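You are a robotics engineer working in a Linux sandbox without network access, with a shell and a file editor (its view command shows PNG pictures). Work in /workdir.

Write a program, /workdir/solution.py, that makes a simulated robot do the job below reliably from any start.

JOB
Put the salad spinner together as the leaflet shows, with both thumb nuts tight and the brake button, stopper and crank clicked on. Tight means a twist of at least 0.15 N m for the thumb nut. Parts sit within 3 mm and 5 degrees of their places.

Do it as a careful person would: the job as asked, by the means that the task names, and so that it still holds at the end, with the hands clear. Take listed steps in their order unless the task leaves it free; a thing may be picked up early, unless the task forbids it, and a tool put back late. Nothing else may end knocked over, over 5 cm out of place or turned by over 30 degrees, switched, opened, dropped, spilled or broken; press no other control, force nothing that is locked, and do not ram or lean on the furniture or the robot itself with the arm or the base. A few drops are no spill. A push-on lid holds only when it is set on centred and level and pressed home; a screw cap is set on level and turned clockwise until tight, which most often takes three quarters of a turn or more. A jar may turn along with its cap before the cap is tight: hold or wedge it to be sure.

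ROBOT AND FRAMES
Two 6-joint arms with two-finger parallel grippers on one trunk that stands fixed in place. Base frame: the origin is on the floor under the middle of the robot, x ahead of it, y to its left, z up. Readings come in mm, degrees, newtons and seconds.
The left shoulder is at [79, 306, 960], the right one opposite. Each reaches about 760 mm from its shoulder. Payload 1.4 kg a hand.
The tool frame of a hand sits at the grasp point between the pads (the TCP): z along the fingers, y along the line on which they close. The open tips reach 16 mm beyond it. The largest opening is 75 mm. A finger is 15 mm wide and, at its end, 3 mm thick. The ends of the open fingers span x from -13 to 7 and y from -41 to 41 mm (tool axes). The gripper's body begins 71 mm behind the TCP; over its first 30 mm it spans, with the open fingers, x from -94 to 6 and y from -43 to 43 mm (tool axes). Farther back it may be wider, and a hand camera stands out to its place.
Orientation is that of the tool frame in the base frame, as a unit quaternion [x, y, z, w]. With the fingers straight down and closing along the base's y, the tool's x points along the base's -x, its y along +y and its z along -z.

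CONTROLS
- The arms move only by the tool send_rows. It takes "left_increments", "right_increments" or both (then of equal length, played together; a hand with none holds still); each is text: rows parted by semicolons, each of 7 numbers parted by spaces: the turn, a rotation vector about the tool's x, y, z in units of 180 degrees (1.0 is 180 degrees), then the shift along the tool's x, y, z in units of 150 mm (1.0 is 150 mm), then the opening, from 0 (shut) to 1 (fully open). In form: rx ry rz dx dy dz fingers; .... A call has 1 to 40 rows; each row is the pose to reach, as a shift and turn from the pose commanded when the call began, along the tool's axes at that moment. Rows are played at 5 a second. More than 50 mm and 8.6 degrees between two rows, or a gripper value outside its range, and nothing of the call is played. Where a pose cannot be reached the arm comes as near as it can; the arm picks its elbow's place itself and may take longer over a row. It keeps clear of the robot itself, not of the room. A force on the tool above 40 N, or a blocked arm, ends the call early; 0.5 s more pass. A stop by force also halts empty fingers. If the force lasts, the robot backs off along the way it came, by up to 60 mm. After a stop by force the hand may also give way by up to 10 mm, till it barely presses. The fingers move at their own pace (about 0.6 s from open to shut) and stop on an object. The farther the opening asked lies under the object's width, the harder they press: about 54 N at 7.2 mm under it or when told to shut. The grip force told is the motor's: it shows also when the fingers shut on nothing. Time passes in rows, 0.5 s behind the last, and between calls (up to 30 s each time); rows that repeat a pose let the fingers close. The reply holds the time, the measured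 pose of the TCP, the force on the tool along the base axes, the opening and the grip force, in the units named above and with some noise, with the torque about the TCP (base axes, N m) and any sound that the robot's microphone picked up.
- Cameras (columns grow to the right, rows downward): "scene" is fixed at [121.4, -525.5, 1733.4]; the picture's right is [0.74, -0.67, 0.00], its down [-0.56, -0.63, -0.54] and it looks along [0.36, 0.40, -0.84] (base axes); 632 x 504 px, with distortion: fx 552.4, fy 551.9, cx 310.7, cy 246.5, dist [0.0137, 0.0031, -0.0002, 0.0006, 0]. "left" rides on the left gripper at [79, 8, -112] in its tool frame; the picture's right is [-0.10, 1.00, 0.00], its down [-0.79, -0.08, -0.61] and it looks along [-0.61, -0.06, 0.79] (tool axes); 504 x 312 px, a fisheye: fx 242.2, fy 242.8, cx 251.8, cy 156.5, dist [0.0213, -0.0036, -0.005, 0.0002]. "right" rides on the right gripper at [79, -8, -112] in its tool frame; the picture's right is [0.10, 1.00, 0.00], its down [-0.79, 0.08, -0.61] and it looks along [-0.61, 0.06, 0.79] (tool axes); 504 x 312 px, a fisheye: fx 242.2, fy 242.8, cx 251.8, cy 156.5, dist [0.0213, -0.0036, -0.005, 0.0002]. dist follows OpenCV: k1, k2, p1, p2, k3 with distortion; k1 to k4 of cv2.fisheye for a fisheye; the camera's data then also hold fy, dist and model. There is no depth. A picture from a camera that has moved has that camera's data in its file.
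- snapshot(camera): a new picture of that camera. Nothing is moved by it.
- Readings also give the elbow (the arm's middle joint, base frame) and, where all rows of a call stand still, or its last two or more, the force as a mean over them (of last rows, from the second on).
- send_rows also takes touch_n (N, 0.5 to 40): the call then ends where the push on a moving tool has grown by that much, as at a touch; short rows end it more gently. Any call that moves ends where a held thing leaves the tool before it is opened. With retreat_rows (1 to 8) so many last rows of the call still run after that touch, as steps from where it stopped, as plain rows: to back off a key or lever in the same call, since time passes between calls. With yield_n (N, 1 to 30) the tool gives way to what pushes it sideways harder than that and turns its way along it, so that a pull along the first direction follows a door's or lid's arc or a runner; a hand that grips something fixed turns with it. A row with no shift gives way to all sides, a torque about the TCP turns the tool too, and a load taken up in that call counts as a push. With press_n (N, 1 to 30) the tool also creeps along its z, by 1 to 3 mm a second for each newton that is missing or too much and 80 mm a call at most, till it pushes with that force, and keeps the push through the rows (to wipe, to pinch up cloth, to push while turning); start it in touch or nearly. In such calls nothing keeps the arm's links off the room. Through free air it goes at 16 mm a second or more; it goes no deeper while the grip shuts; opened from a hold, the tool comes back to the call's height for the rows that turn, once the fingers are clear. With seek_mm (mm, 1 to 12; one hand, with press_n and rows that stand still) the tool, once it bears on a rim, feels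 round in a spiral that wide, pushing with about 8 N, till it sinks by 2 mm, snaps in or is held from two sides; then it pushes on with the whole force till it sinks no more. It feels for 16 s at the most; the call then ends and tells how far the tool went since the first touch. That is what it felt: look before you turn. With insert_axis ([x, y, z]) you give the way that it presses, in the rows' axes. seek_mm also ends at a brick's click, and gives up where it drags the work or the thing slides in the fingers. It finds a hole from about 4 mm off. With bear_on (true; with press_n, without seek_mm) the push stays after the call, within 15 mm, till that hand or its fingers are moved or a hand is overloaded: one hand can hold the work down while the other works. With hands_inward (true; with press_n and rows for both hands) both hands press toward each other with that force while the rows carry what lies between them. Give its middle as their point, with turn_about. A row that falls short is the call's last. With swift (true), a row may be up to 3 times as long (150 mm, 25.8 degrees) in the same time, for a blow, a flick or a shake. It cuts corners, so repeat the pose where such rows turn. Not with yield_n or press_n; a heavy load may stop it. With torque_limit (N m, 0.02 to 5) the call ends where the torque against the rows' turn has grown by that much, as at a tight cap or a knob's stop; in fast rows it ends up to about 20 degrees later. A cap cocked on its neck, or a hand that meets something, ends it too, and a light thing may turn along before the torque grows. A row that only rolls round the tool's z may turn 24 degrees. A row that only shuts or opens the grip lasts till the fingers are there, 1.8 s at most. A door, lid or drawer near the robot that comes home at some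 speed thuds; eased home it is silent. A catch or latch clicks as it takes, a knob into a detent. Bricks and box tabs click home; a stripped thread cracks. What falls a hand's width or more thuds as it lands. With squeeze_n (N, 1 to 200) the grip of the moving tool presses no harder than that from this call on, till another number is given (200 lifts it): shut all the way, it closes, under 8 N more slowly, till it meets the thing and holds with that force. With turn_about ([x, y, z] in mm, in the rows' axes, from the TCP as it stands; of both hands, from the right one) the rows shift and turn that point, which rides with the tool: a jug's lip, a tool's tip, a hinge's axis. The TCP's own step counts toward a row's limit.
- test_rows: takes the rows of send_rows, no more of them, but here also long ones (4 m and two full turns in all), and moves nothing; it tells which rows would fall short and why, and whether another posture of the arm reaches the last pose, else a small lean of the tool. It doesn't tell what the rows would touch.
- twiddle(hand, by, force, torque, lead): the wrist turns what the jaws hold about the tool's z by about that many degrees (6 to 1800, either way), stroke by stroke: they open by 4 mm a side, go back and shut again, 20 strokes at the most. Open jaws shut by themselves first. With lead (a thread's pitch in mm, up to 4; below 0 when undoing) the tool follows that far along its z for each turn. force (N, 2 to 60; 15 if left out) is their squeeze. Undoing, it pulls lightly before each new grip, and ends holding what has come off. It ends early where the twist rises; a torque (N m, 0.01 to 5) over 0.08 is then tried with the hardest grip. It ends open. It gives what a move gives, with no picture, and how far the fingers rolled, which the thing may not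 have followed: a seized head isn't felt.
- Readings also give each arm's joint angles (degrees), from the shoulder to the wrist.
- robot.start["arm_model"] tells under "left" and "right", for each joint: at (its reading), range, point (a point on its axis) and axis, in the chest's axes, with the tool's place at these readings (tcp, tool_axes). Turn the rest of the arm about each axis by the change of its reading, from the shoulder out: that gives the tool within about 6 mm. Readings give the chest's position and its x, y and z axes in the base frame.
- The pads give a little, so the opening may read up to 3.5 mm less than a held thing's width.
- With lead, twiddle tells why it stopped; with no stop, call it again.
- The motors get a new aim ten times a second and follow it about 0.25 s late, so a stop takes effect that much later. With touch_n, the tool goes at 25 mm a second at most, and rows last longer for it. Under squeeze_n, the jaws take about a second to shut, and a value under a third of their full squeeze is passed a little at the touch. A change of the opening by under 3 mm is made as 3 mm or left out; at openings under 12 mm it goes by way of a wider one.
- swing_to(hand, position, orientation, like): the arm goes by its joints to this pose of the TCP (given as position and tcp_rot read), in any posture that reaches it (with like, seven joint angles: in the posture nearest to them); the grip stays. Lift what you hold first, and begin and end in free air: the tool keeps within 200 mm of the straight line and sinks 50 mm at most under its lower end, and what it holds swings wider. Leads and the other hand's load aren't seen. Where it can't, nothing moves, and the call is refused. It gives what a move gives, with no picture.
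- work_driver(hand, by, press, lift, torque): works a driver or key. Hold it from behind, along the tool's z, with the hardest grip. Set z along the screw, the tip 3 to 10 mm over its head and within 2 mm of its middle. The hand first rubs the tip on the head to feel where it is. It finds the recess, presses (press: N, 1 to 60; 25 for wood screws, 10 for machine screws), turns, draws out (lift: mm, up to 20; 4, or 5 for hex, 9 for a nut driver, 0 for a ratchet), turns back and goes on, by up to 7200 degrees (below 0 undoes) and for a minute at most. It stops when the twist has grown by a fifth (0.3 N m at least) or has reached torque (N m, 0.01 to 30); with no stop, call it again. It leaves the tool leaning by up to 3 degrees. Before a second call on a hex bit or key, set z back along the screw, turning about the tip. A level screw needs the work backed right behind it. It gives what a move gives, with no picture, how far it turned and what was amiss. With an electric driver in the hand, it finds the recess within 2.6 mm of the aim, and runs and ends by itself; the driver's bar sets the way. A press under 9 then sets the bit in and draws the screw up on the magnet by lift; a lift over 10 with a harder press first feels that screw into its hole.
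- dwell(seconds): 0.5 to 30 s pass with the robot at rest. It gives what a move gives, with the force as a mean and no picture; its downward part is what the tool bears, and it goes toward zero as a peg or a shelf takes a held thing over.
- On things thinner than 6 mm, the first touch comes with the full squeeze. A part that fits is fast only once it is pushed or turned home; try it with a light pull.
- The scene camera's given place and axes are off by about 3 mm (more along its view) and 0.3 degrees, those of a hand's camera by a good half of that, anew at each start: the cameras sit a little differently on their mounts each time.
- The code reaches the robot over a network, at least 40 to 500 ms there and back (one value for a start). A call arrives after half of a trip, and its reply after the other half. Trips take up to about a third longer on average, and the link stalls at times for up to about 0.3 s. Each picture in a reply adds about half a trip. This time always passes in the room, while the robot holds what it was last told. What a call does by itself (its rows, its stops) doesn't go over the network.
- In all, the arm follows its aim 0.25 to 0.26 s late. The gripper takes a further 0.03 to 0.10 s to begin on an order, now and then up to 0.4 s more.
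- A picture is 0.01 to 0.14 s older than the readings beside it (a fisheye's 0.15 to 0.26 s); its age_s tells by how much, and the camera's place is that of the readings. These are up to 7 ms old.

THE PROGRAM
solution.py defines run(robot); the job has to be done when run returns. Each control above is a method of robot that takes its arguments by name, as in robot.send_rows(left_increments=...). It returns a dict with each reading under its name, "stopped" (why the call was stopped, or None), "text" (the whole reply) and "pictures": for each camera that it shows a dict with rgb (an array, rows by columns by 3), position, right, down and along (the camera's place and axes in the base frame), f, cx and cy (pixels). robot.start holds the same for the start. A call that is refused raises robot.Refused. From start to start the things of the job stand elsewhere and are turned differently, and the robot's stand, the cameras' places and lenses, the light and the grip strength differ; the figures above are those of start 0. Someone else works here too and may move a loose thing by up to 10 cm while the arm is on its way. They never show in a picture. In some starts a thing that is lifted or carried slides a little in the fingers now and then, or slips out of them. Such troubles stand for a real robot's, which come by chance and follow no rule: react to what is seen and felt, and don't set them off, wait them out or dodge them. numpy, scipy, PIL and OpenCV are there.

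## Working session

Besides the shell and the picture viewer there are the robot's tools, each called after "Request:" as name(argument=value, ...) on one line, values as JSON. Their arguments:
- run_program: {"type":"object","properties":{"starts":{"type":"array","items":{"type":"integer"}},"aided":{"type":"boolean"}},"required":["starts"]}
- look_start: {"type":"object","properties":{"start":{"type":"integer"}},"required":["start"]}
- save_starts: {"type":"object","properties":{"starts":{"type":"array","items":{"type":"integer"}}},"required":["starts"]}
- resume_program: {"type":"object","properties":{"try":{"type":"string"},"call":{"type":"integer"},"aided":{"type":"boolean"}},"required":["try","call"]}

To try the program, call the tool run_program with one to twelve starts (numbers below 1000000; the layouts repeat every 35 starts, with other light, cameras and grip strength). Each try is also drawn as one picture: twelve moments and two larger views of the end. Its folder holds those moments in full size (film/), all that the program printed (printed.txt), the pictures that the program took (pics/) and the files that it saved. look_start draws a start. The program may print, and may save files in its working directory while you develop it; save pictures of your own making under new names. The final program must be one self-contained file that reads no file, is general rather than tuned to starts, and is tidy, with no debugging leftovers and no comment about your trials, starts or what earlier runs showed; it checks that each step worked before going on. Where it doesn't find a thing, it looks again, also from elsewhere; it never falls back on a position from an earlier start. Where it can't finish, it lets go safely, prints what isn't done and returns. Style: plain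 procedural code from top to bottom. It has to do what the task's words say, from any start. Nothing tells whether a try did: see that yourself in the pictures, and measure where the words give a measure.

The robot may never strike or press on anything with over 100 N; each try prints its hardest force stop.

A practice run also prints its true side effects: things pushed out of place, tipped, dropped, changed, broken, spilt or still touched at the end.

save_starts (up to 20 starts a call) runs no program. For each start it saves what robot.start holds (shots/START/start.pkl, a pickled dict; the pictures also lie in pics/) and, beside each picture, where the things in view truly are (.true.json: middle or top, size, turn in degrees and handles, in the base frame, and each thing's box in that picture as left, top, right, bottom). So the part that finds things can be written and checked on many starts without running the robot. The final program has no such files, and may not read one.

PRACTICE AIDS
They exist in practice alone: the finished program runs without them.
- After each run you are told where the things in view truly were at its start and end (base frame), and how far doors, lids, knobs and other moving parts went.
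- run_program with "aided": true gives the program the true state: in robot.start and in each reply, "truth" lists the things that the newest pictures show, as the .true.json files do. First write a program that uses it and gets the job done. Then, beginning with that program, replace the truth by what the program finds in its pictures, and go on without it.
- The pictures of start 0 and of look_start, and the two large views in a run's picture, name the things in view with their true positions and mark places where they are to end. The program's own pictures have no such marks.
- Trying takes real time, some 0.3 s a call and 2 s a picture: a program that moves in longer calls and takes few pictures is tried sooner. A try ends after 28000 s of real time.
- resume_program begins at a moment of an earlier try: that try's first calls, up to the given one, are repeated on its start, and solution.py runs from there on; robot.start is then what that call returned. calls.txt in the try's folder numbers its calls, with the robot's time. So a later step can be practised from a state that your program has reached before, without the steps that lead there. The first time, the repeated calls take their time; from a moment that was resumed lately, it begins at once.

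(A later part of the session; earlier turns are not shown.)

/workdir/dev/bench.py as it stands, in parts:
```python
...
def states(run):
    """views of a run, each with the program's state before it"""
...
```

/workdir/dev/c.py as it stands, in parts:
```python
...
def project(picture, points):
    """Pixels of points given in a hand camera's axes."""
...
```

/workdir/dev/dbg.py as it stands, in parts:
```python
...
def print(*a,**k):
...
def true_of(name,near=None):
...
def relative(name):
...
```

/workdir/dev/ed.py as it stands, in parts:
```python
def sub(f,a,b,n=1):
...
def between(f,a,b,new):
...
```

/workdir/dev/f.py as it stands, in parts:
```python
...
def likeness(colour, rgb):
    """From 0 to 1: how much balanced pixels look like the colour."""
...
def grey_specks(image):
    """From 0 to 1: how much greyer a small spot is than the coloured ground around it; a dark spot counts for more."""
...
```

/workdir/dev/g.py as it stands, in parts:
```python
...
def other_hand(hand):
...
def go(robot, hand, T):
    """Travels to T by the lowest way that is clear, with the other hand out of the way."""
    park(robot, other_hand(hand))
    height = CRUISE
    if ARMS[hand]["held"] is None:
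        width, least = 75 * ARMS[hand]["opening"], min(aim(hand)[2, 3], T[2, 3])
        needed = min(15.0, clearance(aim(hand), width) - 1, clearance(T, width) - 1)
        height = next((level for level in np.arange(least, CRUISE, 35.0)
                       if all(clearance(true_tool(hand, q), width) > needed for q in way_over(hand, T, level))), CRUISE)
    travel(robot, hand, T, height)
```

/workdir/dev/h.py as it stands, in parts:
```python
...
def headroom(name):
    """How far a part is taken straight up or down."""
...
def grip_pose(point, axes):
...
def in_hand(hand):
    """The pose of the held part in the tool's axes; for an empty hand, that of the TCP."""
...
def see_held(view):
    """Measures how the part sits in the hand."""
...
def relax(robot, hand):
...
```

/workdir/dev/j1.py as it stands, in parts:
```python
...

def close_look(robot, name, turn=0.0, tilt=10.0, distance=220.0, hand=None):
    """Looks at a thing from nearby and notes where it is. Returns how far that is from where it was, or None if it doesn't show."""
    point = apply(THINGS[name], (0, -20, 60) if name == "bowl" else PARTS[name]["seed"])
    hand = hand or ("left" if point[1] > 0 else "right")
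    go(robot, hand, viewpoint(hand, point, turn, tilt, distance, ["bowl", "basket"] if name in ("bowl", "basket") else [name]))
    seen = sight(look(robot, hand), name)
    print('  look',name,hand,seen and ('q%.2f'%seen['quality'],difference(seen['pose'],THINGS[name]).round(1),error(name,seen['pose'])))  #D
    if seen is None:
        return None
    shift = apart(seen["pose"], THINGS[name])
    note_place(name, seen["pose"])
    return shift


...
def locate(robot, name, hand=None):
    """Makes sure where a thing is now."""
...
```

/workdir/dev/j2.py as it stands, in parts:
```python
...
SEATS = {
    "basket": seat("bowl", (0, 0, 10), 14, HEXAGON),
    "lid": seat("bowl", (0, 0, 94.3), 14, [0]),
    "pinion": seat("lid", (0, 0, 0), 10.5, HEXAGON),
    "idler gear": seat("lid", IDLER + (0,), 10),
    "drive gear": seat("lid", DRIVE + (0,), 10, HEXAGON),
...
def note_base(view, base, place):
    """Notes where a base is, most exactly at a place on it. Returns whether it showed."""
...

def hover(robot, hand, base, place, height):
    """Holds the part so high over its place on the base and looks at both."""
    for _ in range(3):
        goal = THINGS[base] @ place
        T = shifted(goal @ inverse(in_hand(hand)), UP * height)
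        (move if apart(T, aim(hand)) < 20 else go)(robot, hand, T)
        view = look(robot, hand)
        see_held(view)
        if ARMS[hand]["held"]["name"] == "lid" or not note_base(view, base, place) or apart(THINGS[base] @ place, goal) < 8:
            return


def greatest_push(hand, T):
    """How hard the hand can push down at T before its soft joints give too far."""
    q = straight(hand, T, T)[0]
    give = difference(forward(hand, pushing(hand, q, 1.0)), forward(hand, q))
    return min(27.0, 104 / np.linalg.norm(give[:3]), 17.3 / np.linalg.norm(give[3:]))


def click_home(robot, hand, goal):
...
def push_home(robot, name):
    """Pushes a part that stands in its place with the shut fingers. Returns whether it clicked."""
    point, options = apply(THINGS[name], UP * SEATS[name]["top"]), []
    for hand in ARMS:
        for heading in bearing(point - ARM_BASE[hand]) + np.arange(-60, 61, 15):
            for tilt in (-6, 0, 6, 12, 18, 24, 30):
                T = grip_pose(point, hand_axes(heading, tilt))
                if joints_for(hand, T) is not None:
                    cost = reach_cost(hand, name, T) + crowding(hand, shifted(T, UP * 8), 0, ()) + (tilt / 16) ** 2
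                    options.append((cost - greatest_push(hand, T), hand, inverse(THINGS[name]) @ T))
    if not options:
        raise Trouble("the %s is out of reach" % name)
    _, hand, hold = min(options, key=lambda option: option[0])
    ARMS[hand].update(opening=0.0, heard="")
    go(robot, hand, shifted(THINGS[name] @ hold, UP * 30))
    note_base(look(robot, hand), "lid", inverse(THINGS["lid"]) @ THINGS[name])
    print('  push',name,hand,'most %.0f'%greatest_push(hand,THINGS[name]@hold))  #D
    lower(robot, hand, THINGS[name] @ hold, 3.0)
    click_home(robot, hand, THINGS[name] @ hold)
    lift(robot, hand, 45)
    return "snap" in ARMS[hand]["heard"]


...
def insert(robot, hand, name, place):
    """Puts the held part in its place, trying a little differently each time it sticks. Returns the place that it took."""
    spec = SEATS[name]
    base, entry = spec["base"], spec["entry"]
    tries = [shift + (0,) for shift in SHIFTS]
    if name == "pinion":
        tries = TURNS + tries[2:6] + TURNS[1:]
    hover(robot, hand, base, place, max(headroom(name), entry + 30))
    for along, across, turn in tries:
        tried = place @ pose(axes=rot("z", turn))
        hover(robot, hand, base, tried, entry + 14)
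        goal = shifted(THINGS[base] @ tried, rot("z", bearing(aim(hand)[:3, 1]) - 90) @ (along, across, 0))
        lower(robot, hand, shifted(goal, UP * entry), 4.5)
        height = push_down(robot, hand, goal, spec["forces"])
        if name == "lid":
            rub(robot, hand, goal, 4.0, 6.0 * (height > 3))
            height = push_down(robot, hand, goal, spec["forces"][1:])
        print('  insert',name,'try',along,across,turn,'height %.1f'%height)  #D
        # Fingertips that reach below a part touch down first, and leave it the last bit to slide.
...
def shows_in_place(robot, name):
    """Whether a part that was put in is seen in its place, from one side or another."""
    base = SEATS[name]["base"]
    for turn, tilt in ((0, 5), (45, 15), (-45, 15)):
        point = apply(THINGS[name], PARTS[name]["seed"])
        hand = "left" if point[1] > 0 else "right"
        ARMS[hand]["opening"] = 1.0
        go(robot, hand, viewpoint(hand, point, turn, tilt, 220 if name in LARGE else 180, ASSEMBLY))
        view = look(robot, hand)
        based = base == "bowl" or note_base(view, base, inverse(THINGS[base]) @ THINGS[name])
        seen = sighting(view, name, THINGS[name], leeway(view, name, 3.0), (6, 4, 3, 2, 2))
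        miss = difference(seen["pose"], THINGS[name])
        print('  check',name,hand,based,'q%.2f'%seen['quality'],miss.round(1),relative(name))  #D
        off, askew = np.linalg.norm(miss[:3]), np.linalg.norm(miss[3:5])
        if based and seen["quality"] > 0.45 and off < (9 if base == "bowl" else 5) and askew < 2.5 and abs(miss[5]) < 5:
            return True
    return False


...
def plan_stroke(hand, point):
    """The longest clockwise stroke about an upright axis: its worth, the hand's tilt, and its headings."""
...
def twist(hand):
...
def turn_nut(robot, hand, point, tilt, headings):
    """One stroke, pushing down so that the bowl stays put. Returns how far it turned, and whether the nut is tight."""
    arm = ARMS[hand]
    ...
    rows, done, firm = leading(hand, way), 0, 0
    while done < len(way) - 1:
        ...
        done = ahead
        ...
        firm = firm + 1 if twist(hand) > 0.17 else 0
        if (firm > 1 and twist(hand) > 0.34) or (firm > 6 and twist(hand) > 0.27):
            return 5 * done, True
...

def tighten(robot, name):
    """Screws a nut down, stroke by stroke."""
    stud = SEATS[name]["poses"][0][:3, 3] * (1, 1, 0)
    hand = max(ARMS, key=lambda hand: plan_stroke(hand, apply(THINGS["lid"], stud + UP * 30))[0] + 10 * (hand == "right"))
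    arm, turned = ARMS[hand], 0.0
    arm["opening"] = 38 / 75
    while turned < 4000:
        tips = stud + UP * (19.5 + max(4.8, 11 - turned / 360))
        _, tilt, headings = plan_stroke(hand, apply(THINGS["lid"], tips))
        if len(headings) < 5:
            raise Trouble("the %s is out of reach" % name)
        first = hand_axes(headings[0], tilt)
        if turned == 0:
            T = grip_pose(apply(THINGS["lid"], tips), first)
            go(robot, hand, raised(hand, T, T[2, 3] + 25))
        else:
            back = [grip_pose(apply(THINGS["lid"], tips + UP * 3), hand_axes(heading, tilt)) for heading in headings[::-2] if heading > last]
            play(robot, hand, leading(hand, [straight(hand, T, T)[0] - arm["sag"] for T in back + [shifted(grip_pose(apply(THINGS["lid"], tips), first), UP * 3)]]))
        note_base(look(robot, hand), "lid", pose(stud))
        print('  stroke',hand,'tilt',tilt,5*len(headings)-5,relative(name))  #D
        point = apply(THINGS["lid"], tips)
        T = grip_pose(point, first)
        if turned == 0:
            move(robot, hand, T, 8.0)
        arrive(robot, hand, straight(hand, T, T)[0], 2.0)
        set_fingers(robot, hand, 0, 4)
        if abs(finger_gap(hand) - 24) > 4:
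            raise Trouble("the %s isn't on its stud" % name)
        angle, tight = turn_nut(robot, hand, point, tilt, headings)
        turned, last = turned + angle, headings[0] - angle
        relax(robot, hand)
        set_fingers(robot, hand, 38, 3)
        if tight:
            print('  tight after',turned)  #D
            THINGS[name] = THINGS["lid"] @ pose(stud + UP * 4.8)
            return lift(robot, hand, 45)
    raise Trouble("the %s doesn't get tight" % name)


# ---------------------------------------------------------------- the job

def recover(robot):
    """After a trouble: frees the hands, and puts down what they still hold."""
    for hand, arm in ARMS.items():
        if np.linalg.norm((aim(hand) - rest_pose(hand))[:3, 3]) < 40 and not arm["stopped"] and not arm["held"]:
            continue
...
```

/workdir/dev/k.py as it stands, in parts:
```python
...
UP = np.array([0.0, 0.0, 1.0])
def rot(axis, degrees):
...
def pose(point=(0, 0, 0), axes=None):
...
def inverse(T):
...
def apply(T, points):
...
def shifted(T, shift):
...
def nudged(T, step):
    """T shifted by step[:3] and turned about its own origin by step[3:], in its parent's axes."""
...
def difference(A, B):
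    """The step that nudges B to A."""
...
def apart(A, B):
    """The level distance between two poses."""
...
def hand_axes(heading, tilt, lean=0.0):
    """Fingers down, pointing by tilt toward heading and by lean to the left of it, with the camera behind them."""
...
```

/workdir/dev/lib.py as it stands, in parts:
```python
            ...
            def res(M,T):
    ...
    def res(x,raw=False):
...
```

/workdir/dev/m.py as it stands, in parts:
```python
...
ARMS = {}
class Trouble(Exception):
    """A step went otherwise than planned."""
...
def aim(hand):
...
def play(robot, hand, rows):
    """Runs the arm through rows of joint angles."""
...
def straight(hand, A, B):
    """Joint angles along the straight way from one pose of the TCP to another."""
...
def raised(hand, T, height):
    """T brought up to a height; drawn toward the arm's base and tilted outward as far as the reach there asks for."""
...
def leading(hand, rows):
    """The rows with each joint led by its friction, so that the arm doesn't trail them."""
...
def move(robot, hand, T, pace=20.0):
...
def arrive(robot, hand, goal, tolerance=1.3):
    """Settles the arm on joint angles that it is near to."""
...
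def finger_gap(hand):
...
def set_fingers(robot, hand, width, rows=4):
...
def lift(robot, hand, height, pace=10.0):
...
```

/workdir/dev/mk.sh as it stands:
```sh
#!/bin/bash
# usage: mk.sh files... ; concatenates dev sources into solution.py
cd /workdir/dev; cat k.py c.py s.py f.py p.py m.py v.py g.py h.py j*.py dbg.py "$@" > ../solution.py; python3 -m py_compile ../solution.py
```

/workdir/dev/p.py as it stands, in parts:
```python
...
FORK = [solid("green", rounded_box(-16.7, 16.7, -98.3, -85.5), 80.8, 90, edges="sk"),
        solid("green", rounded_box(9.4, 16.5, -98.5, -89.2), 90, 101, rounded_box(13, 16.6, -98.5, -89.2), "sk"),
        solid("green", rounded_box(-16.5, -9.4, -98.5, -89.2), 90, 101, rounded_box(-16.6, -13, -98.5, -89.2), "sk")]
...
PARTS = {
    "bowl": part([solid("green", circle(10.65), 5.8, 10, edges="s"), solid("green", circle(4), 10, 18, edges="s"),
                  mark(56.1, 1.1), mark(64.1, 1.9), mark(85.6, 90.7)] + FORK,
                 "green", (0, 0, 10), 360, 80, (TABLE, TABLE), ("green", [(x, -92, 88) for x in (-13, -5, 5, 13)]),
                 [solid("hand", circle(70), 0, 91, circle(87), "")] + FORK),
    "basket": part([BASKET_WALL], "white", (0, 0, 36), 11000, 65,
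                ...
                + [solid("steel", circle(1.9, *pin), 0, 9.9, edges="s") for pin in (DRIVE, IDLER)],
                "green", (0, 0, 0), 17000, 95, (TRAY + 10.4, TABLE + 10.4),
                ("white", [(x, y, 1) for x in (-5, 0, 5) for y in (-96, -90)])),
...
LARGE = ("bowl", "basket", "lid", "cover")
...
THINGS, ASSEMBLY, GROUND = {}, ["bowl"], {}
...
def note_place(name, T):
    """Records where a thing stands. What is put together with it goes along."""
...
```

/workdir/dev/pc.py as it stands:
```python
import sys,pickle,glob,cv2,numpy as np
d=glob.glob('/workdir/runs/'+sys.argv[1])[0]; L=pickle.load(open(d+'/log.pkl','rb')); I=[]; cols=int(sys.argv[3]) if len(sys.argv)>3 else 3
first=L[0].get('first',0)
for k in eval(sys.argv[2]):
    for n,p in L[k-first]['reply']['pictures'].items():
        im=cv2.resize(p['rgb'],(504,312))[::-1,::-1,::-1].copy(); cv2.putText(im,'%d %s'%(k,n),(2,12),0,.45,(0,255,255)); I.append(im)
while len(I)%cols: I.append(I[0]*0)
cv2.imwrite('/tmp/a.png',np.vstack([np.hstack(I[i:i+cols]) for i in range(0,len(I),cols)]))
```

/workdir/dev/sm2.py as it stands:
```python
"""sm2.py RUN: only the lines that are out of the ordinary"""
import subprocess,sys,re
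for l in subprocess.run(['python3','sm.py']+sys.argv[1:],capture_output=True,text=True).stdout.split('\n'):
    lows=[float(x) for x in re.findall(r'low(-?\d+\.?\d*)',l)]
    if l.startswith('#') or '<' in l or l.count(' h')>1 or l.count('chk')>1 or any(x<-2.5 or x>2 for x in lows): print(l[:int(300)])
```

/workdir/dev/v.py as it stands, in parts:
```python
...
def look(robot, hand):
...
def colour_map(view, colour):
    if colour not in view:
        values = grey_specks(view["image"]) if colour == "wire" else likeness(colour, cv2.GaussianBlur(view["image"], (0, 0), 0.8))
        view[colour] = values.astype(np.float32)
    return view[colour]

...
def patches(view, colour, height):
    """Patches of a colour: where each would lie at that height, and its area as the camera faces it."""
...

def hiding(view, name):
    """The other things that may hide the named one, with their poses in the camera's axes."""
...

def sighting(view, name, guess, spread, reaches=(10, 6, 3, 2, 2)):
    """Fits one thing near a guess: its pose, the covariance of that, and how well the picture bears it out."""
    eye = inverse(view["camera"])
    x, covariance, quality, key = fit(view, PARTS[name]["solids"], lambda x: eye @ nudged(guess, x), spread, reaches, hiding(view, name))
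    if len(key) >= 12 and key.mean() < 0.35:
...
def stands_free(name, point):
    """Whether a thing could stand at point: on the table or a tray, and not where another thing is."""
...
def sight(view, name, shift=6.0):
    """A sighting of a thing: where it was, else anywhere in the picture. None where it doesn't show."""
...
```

```bash
cd /workdir/dev; python3 sm2.py 039_start89 | cut -c1-260; python3 sm2.py 039_start99 | cut -c1-260; awk '$1>=886 && $1<=925' ../runs/039_start89/out.txt | cut -c1-170; python3 pc.py 039_start89 "[891,893,895]" 3
```

```text
##### 039_start89
spring     793 r c1.0 t8 low-0.5 q0.57 rel(0.0 -0.4 -0.7) h14.4 h14.0 h15.8 h1.4 chk q0.70 -2.9,-1.1,-0. R[0.6 -0.2 -3.0 y9 t0]
stopper    886 r c0.1 t0 low-0.9 q0.72 rel(0.9 0.7 -1.2) h-1.3 <873   push stopper right most 27>
crank      947 r c5.7 t32 low8.7 <901 trouble: the grip on the crank is wrong> r c4.3 t32 low1.3 q0.76 rel(0.2 0.0 -0.6) h0.9
##### 039_start99
 886 == stopper call 886 t 2204.7
 888   look crank right (q0.79, ([ 1.1,  2.7,  0. , -0. , -0. ,  1.9]), E[1.0 -0.9 0.5 y1 t0])
 888 plan crank right cost 5.7 grip [0. 0. 3.] q [-30.  71. -44. -57.   2.   0.] [ 27.  -1.  44. -72.  -2.  -5.] tilt 32
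 890   pick look crank q0.74 [-1.8 -2.3  0.  -0.  -0.  -0.4] E[-0.8 -3.3 0.5 y1 t0]
 892   pick look crank q0.67 [ 0.  -0.2  0.  -0.  -0.  -2.6] E[-0.5 -3.6 0.2 y-2 t0]
 894     arrive [-2.6 -1.8  0.6]
 895     arrive [-1.8 -0.9  0.2]
 895     off [1.87 0.92] [-7.4  0.4  0.6 -0. ]
 896     off [-3.8   2.84] [-9.9  0.6  2.4 -0. ]
 897     off [-3.18  1.64] [-9.6  0.2  2.3 -0.1]
 898     off [-3.42  1.26] [-10.1   0.1   2.4  -0.2]
 900   lowered 2 [ 6.9 -2.7  8.7 -0.2 -2.4  0.2] [-2.8, 0.5, 1.0]
 901 trouble: the grip on the crank is wrong
 906   look crank right (q0.75, ([ -2.1,  24.5,   0.2,   0. ,  -0. , -20.8]), E[0.4 -1.6 0.5 y6 t0])
 908   look crank right (q0.84, ([-1.5, -2.1,  0. ,  0. , -0. , -3.8]), E[-1.1 -3.7 0.5 y2 t0])
 908 plan crank right cost 4.3 grip [0. 0. 3.] q [-27.  67. -37. -60.  -7. -14.] [ 25.  -1.  44. -72.   7.   9.] tilt 32
 910   pick look crank q0.76 [ 0.9  1.6  0.  -0.  -0.   1. ] E[-0.2 -2.1 0.5 y3 t0]
 912   pick look crank q0.68 [ 0.3 -0.   0.  -0.   0.   0.5] E[0.2 -2.2 0.3 y4 t0]
 914     arrive [-1.  -1.1 -3.1]
 914     off [0.05 1.57] [-4.   0.3  0.5  0. ]
 915     off [-3.13  1.38] [-5.5  0.2  1.5 -0.1]
 916     off [-4.    1.63] [-6.1  0.3  1.8 -0.1]
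 917     off [-2.7   1.61] [-6.3  0.2  1.5  0.1]
 922   lowered 4 [ 3.4 -1.9  1.3  0.  -1.1 -0.1] [-3.3, 1.6, 0.0]
 925   held crank q0.69 [-0.5 -0.7  0.3 -0.5  0.5 -1.3] gap 49.2 E[-1.2 -2.5 0.1 y2 t2]Traceback (most recent call last):
  File "/workdir/dev/pc.py", line 8, in <module>
    cv2.imwrite('/tmp/a.png',np.vstack([np.hstack(I[i:i+cols]) for i in range(0,len(I),cols)]))
                             ~~~~~~~~~^^^^^^^^^^^^^^^^^^^^^^^^^^^^^^^^^^^^^^^^^^^^^^^^^^^^^^^^
    return _nx.concatenate(arrs, 0, dtype=dtype, casting=casting)
           ~~~~~~~~~~~~~~~^^^^^^^^^^^^^^^^^^^^^^^^^^^^^^^^^^^^^^^
ValueError: need at least one array to concatenate
```

```bash
cd /workdir/dev; mkdir -p old5; cp *.py old5/ 2>/dev/null; cat > e60.py <<'E'
from ed import *
sub('v.py','''        values = grey_specks(view["image"]) if colour == "wire" else likeness(colour, cv2.GaussianBlur(view["image"], (0, 0), 0.8))
        view[colour] = values.astype(np.float32)
''','''        smooth = cv2.GaussianBlur(view["image"], (0, 0), 0.8)
        values = grey_specks(view["image"]) if colour == "wire" else np.max([likeness(name, smooth) for name in colour.split()], 0)
        view[colour] = values.astype(np.float32)
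''')
sub('p.py','''"green", (0, 0, 0), 17000''','''"green lime", (0, 0, 0), 17000''')
between('v.py','def hiding(view, name):','def sighting(','''def hiding(view, name, guess):
    """The other things that may hide the named one at guess, with their poses in the camera's axes."""
    eye, held = inverse(view["camera"]), ARMS[view["side"]]["held"]
    inside = name in THINGS and "bowl" in THINGS and apart(THINGS[name], THINGS["bowl"]) < 80
    along = eye @ guess @ inverse(THINGS[name]) if name in ASSEMBLY and name in THINGS else eye
    others = [(FORK if other == "bowl" and inside else PARTS[other]["bulk"], (along if other in ASSEMBLY else eye) @ T)
              for other, T in THINGS.items() if other != name]
    return others + ([(PARTS[held["name"]]["bulk"], eye @ view["tool"] @ held["place"])] if held else [])


''')
sub('v.py','hiding(view, name))','hiding(view, name, guess))')
sub('g.py','''    if ARMS[hand]["held"] is None:
''','''    if ARMS[hand]["held"] is None and apart(aim(hand), T) < 150:
''')
between('j2.py','def hover(robot','def greatest_push','''def hover(robot, hand, base, place, height):
    """Holds the part so high over its place on the base and looks at both."""
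    for _ in range(5):
        goal = THINGS[base] @ place
        T = shifted(goal @ inverse(in_hand(hand)), UP * height)
        (move if apart(T, aim(hand)) < 20 else go)(robot, hand, T)
        view = look(robot, hand)
        see_held(view)
        if ARMS[hand]["held"]["name"] == "lid":
            return
        if not note_base(view, base, place):
            locate(robot, base, other_hand(hand))
        if apart(THINGS[base] @ place, goal) < 8:
            go(robot, hand, T) if apart(T, aim(hand)) > 20 else None
            return
    raise Trouble("the %s doesn't stay in its place" % base)


''')
E
grep -n "def apart" -A4 k.py; cat ed.py; grep -c "base .* None" ../runs/03[6-9]*/out.txt; grep -h -B1 -A1 "base .* None" ../runs/03[6-8]*/out.txt | cut -c1-140 | head -40
```

```text
70:def apart(A, B):
71-    """The level distance between two poses."""
72-    return math.hypot(*(A - B)[:2, 3])
73-
74-
def sub(f,a,b,n=1):
    s=open(f).read(); assert s.count(a)>=1,(f,a); open(f,'w').write(s.replace(a,b) if n==0 else s.replace(a,b,n))
def between(f,a,b,new):
    s=open(f).read(); i=s.index(a); j=s.index(b,i) if b else len(s); open(f,'w').write(s[:i]+new+s[j:])
../runs/036_start0/out.txt:0
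../runs/036_start11/out.txt:3
../runs/036_start22/out.txt:0
../runs/036_start31/out.txt:8
../runs/036_start33/out.txt:0
../runs/036_start9/out.txt:0
../runs/037_start0/out.txt:1
../runs/038_start35/out.txt:2
../runs/038_start41/out.txt:0
../runs/038_start43/out.txt:0
../runs/038_start48/out.txt:0
../runs/038_start53/out.txt:0
../runs/038_start54/out.txt:2
../runs/038_start57/out.txt:2
../runs/038_start64/out.txt:3
../runs/039_start76/out.txt:5
../runs/039_start89/out.txt:0
../runs/039_start99/out.txt:0
 112   held basket q0.89 [-0.   0.1  0.1  0.  -0.1 -0. ] gap 20.5 E[0.3 0.9 1.8 y0 t1]
 112   base bowl None
 114     arrive [-1.7  1.9  0. ]
--
 771   held spring q0.83 [ 2.6 -0.5 -0.   0.1  0.1 -0. ] gap 11.5 E[2.9 2.1 1.1 y0 t1]
 771   base lid None
 773   held spring q0.63 [ 0.  -0.2  0.   0.  -0.  -0. ] gap 11.5 E[1.8 2.2 1.7 y0 t1]
 773   base lid None
 775     arrive [-0.4 -0.1  0.4]
--
 104   insert basket try 0 0 0 height -0.8
 109   base bowl None
 109   check basket left False q0.87 [-1.8 -2.  -1.1 -0.5 -0.1 -0. ] R[0.1 0.0 1.0 y-120 t0]
--
 116 plan lid right cost 3.1 grip [-54.   0.   3.] q [ 17.  64. -35. -48. -12. -30.] [ 43.  49. -26. -41.  14.  34.] tilt 24
 118   base basket None
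 118 the basket doesnt show; trying again
--
 127 plan lid right cost 3.1 grip [-54.   0.   3.] q [ 17.  64. -35. -48. -12. -30.] [ 43.  49. -27. -41.  14.  34.] tilt 24
 129   base basket None
 129 the basket doesnt show; trying again
--
 138 plan lid right cost 3.1 grip [-54.   0.   3.] q [ 17.  64. -35. -48. -12. -30.] [ 43.  49. -27. -41.  14.  34.] tilt 24
 140   base basket None
 140 the basket doesnt show; trying again
--
 149 plan lid right cost 3.1 grip [-54.   0.   3.] q [ 17.  64. -35. -48. -12. -30.] [ 43.  49. -27. -41.  14.  34.] tilt 24
 151   base basket None
 151 the basket doesnt show; trying again
--
 356   held first nut q0.92 [-0.2  0.1 -0.   0.6 -1.1 -0. ] gap 23.3 E[1.6 -0.1 4.5 y0 t1]
 356   base lid None
 358   held first nut q0.66 [ 0.   0.4 -0.   0.4 -0.8 -0. ] gap 23.3 E[1.9 -0.7 4.9 y0 t4]
--
 595   held second nut q0.73 [-0.   0.5 -0.   0.3 -0.4  0. ] gap 23.3 E[0.2 0.1 3.1 y0 t2]
 595   base lid None
 597     arrive [-1.9 -1.8 -0.2]
--
 610   held second nut q0.73 [ 0.3 -0.2 -0.  -0.4  0.2  0. ] gap 23.7 E[1.3 -0.4 2.7 y0 t5]
 610   base lid None
```

```bash
cd /workdir/runs; for f in 03[6-9]*/out.txt; do grep -A1 "base .* None" $f | grep -c stroke; done | tr '\n' ' '; echo; for f in 038*/out.txt 036_start31/out.txt; do echo $f; grep -B1 "base .* None" $f | grep -v "^--" | cut -c1-100; done | grep -v None | head -40; grep -h -B1 stroke 03[6-9]*/out.txt | grep -o "q0\.[0-9]*" | sort | uniq -c | head
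```

```text
0 0 0 0 0 0 0 0 0 0 0 0 0 0 0 0 0 0 
038_start35/out.txt
 176   held basket q0.53 [ 0.1 -0.  -0.  -0.1  0.1  0. ] gap 20.5 E[2.0 -1.2 1.3 y0 t2]
 200 plan lid right cost 4.8 grip [-54.   0.   3.] q [ -5.  65. -39. -49.   8.  12.] [ 30.  52. -32.
038_start41/out.txt
038_start43/out.txt
038_start48/out.txt
038_start53/out.txt
038_start54/out.txt
  69   held basket q0.41 [ 0.3 -0.1 -0.7  0.2 -0.5  0. ] gap 20.8 E[4.5 1.6 0.9 y-0 t1]
 361 plan lid right cost 1.2 grip [-54.   0.   3.] q [-13.  50. -10. -53.   6.  16.] [ 26.  47. -22.
038_start57/out.txt
 121   held basket q0.64 [ 0.  -0.1  0.  -0.1 -0.1 -0. ] gap 20.7 E[1.5 0.1 1.9 y3 t2]
 146 plan lid right cost 3.5 grip [-54.   0.   3.] q [  5.  57. -24. -53.  17.  45.] [ 32.  50. -28.
038_start64/out.txt
 102   insert basket try 0 0 0 height -0.9
 108   check basket right False q0.88 [-2.   2.3 -2.6 -0.2  0.3 -0. ] R[0.3 0.9 1.0 y180 t0]
 110   check basket right False q0.75 [-1.3  3.1 -2.6  0.5  0.2  0. ] R[0.3 0.9 1.0 y180 t0]
036_start31/out.txt
 104   insert basket try 0 0 0 height -0.8
 116 plan lid right cost 3.1 grip [-54.   0.   3.] q [ 17.  64. -35. -48. -12. -30.] [ 43.  49. -26.
 127 plan lid right cost 3.1 grip [-54.   0.   3.] q [ 17.  64. -35. -48. -12. -30.] [ 43.  49. -27.
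 138 plan lid right cost 3.1 grip [-54.   0.   3.] q [ 17.  64. -35. -48. -12. -30.] [ 43.  49. -27.
 149 plan lid right cost 3.1 grip [-54.   0.   3.] q [ 17.  64. -35. -48. -12. -30.] [ 43.  49. -27.
 356   held first nut q0.92 [-0.2  0.1 -0.   0.6 -1.1 -0. ] gap 23.3 E[1.6 -0.1 4.5 y0 t1]
 595   held second nut q0.73 [-0.   0.5 -0.   0.3 -0.4  0. ] gap 23.3 E[0.2 0.1 3.1 y0 t2]
 610   held second nut q0.73 [ 0.3 -0.2 -0.  -0.4  0.2  0. ] gap 23.7 E[1.3 -0.4 2.7 y0 t5]
      1 q0.61
      1 q0.72
      1 q0.74
      2 q0.76
      2 q0.77
      1 q0.78
     13 q0.79
     14 q0.80
     13 q0.81
     13 q0.82
```

```bash
cd /workdir/dev; python3 - <<'E'
s=open('e60.py').read(); s=s[:s.index("between('j2.py','def hover")]
exec(s)
between('j2.py','def hover(robot','def greatest_push','''def hover(robot, hand, base, place, height):
    """Holds the part so high over its place on the base and looks at both. Returns whether the base showed."""
    for _ in range(3):
        goal = THINGS[base] @ place
        T = shifted(goal @ inverse(in_hand(hand)), UP * height)
        (move if apart(T, aim(hand)) < 20 else go)(robot, hand, T)
        view = look(robot, hand)
        see_held(view)
        if ARMS[hand]["held"]["name"] == "lid" or not note_base(view, base, place):
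            return False
        if apart(THINGS[base] @ place, goal) < 8:
            return True
    raise Trouble("the %s doesn't stay in its place" % base)


''')
sub('j2.py','''    hover(robot, hand, base, place, max(headroom(name), entry + 30))
    for along, across, turn in tries:
        tried = place @ pose(axes=rot("z", turn))
''','''    for count, (along, across, turn) in enumerate(tries):
        tried, high = place @ pose(axes=rot("z", turn)), max(headroom(name), entry + 30)
        if count % 4 == 0 and not hover(robot, hand, base, tried, high) and (count or name != "lid"):
            locate(robot, base, other_hand(hand))
            hover(robot, hand, base, tried, high)
''')
sub('j2.py','''        based = base == "bowl" or note_base(view, base, inverse(THINGS[base]) @ THINGS[name])
''','''        if base == "lid" and not note_base(view, base, inverse(THINGS[base]) @ THINGS[name]):
            locate(robot, base)
            continue
''')
sub('j2.py',"name,hand,based,'q","name,hand,'q")
sub('j2.py','if based and seen["quality"] > 0.45','if seen["quality"] > 0.45')
sub('j2.py','''    note_base(look(robot, hand), "lid", inverse(THINGS["lid"]) @ THINGS[name])
''','''    if not note_base(look(robot, hand), "lid", inverse(THINGS["lid"]) @ THINGS[name]):
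        raise Trouble("the lid doesn't show")
''')
sub('j2.py','''if (firm > 1 and twist(hand) > 0.34) or (firm > 6 and twist(hand) > 0.27):''','''if (firm > 1 and twist(hand) > 0.3) or (firm > 4 and twist(hand) > 0.26):''')
between('j2.py','def tighten(robot','# ---------------------------------------------------------------- the job','''def tighten(robot, name):
    """Screws a nut down, stroke by stroke."""
    stud = SEATS[name]["poses"][0][:3, 3] * (1, 1, 0)
    tips = stud + UP * 24.5
    hand = max(ARMS, key=lambda hand: plan_stroke(hand, apply(THINGS["lid"], tips))[0] + 10 * (hand == "right"))
    arm, turned = ARMS[hand], 0.0
    arm["opening"] = 38 / 75
    while turned < 3200:
        point = apply(THINGS["lid"], tips)
        _, tilt, headings = plan_stroke(hand, point)
        if len(headings) < 5:
            raise Trouble("the %s is out of reach" % name)
        first = hand_axes(headings[0], tilt)
        if turned == 0:
            T = grip_pose(point, first)
            go(robot, hand, raised(hand, T, T[2, 3] + 30))
        else:
            back = [hand_axes(heading, tilt) for heading in headings[::-2] if heading > last] + [first]
            back = [grip_pose(point + UP * 3, axes) for axes in back]
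            play(robot, hand, leading(hand, [straight(hand, T, T)[0] - arm["sag"] for T in back]))
        if not note_base(look(robot, hand), "lid", pose(stud)) or math.dist(apply(THINGS["lid"], tips), point) > 10:
            raise Trouble("the lid isn't where it was")
        print('  stroke',hand,'tilt',tilt,5*len(headings)-5,relative(name))  #D
        point = apply(THINGS["lid"], tips)
        T = grip_pose(point, first)
        if turned == 0:
            move(robot, hand, T, 8.0)
        arrive(robot, hand, straight(hand, T, T)[0], 2.0)
        set_fingers(robot, hand, 0, 4)
        if abs(finger_gap(hand) - 24) > 4:
            raise Trouble("the %s isn't on its stud" % name)
        angle, tight = turn_nut(robot, hand, point, tilt, headings)
        turned, last = turned + angle, headings[0] - angle
        relax(robot, hand)
        set_fingers(robot, hand, 38, 3)
        if tight:
            print('  tight after',turned)  #D
            THINGS[name] = THINGS["lid"] @ pose(stud + UP * 4.8)
            lift(robot, hand, 50)
            return locate(robot, "lid", hand)
    raise Trouble("the %s doesn't get tight" % name)


''')
sub('j2.py','''                recover(robot)
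            action''','''                recover(robot)
                if "front" in GROUND and action is not clear_hands:
                    locate(robot, "lid" if "lid" in ASSEMBLY else "bowl")
            action''')
E
cat > t62.py <<'E'
from bench import *
import sol; sol.print=lambda *a,**k:None
# search for the assembled lid from a wrong guess
rng=np.random.default_rng(0); res={}
for run in sys.argv[1].split(','):
  for v in states(run):
    if 'lid' not in ASSEMBLY or 'tighten' in v['stack'] or 'shows_in_place' not in v['stack'] and 'locate' not in v['stack']: continue
    r=true_of('lid')
    if not r: continue
    c3=apply(inverse(v['camera']),r[0][:3,3]); c=project(v['picture'],c3)
    if np.linalg.norm(c3)>340 or not(130<c[0]<370 and 60<c[1]<200): continue
    a=rng.uniform(0,360); note_place('lid',nudged(THINGS['lid'],np.r_[rot('z',a)[:,0]*rng.uniform(15,100),0,0,rng.uniform(-40,40)]))
    s=sol.sight(v,'lid'); k=len(ASSEMBLY)
    e=None if s is None else difference(s['pose'],r[0])
    ok='none' if s is None else 'ok' if np.linalg.norm(e[:2])<5 and abs(e[5])<3 else 'WRONG'
    res.setdefault(k,[]).append(ok)
    if ok!='ok': print(v['run'],v['call'],k,ok,c.round(),np.linalg.norm(c3).round(),s and (round(s['quality'],2),e.round(1)))
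for k in sorted(res): print(k,{o:res[k].count(o) for o in set(res[k])})
E
python3 t62.py 039,038_start4
```

```text
039_start76 209 4 none [272.  86.] 186.0 None
039_start76 825 9 none [151.  73.] 207.0 None
039_start76 835 8 none [183. 199.] 312.0 None
039_start76 866 8 none [162. 198.] 318.0 None
039_start76 908 8 none [205. 190.] 298.0 None
038_start43 738 8 none [342. 193.] 272.0 None
038_start48 230 3 none [242.  87.] 224.0 None
038_start48 232 3 none [242.  87.] 224.0 None
038_start48 265 3 none [245.  85.] 189.0 None
038_start48 299 4 none [273.  85.] 189.0 None
038_start48 331 5 none [315.  81.] 196.0 None
038_start48 367 6 none [267.  81.] 234.0 None
038_start48 827 9 WRONG [268. 125.] 226.0 (0.65, array([-0.1, -0.4,  1.9, -1. , -0.4,  3.4]))
2 {'ok': 6}
3 {'ok': 6, 'none': 3}
4 {'ok': 3, 'none': 2}
5 {'ok': 4, 'none': 1}
6 {'ok': 4, 'none': 1}
7 {'ok': 2}
8 {'ok': 7, 'none': 4}
9 {'ok': 2, 'WRONG': 1, 'none': 1}
```

```bash
cd /workdir/dev; python3 - <<'E'
from ed import *
sub('j1.py','''    seen = sight(look(robot, hand), name)
    print('  look',''','''    view = look(robot, hand)
    seen = sight(view, name)
    print('  look',''')
sub('j1.py','''    if seen is None:
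        return None
    shift = apart''','''    if seen is None:
        if name in ASSEMBLY and name in LARGE:
            follow_patch(view, name)
        return None
    shift = apart''')
sub('j1.py','''def close_look(''','''def follow_patch(view, name):
    """Takes a thing that doesn't show whole to be where a patch of its colour lies, if that is well off its old place."""
    model, old = PARTS[name], apply(THINGS[name], PARTS[name]["seed"])
    for point, area in patches(view, model["colour"], old[2]):
        if 0.3 < area / model["area"] < 2 and 40 < math.dist(point, old) < 150 and stands_free(name, point):
            return note_place(name, shifted(THINGS[name], point - old))
    return None


def close_look(''')
E
./mk.sh r1.py
```

```text
(no output)
```

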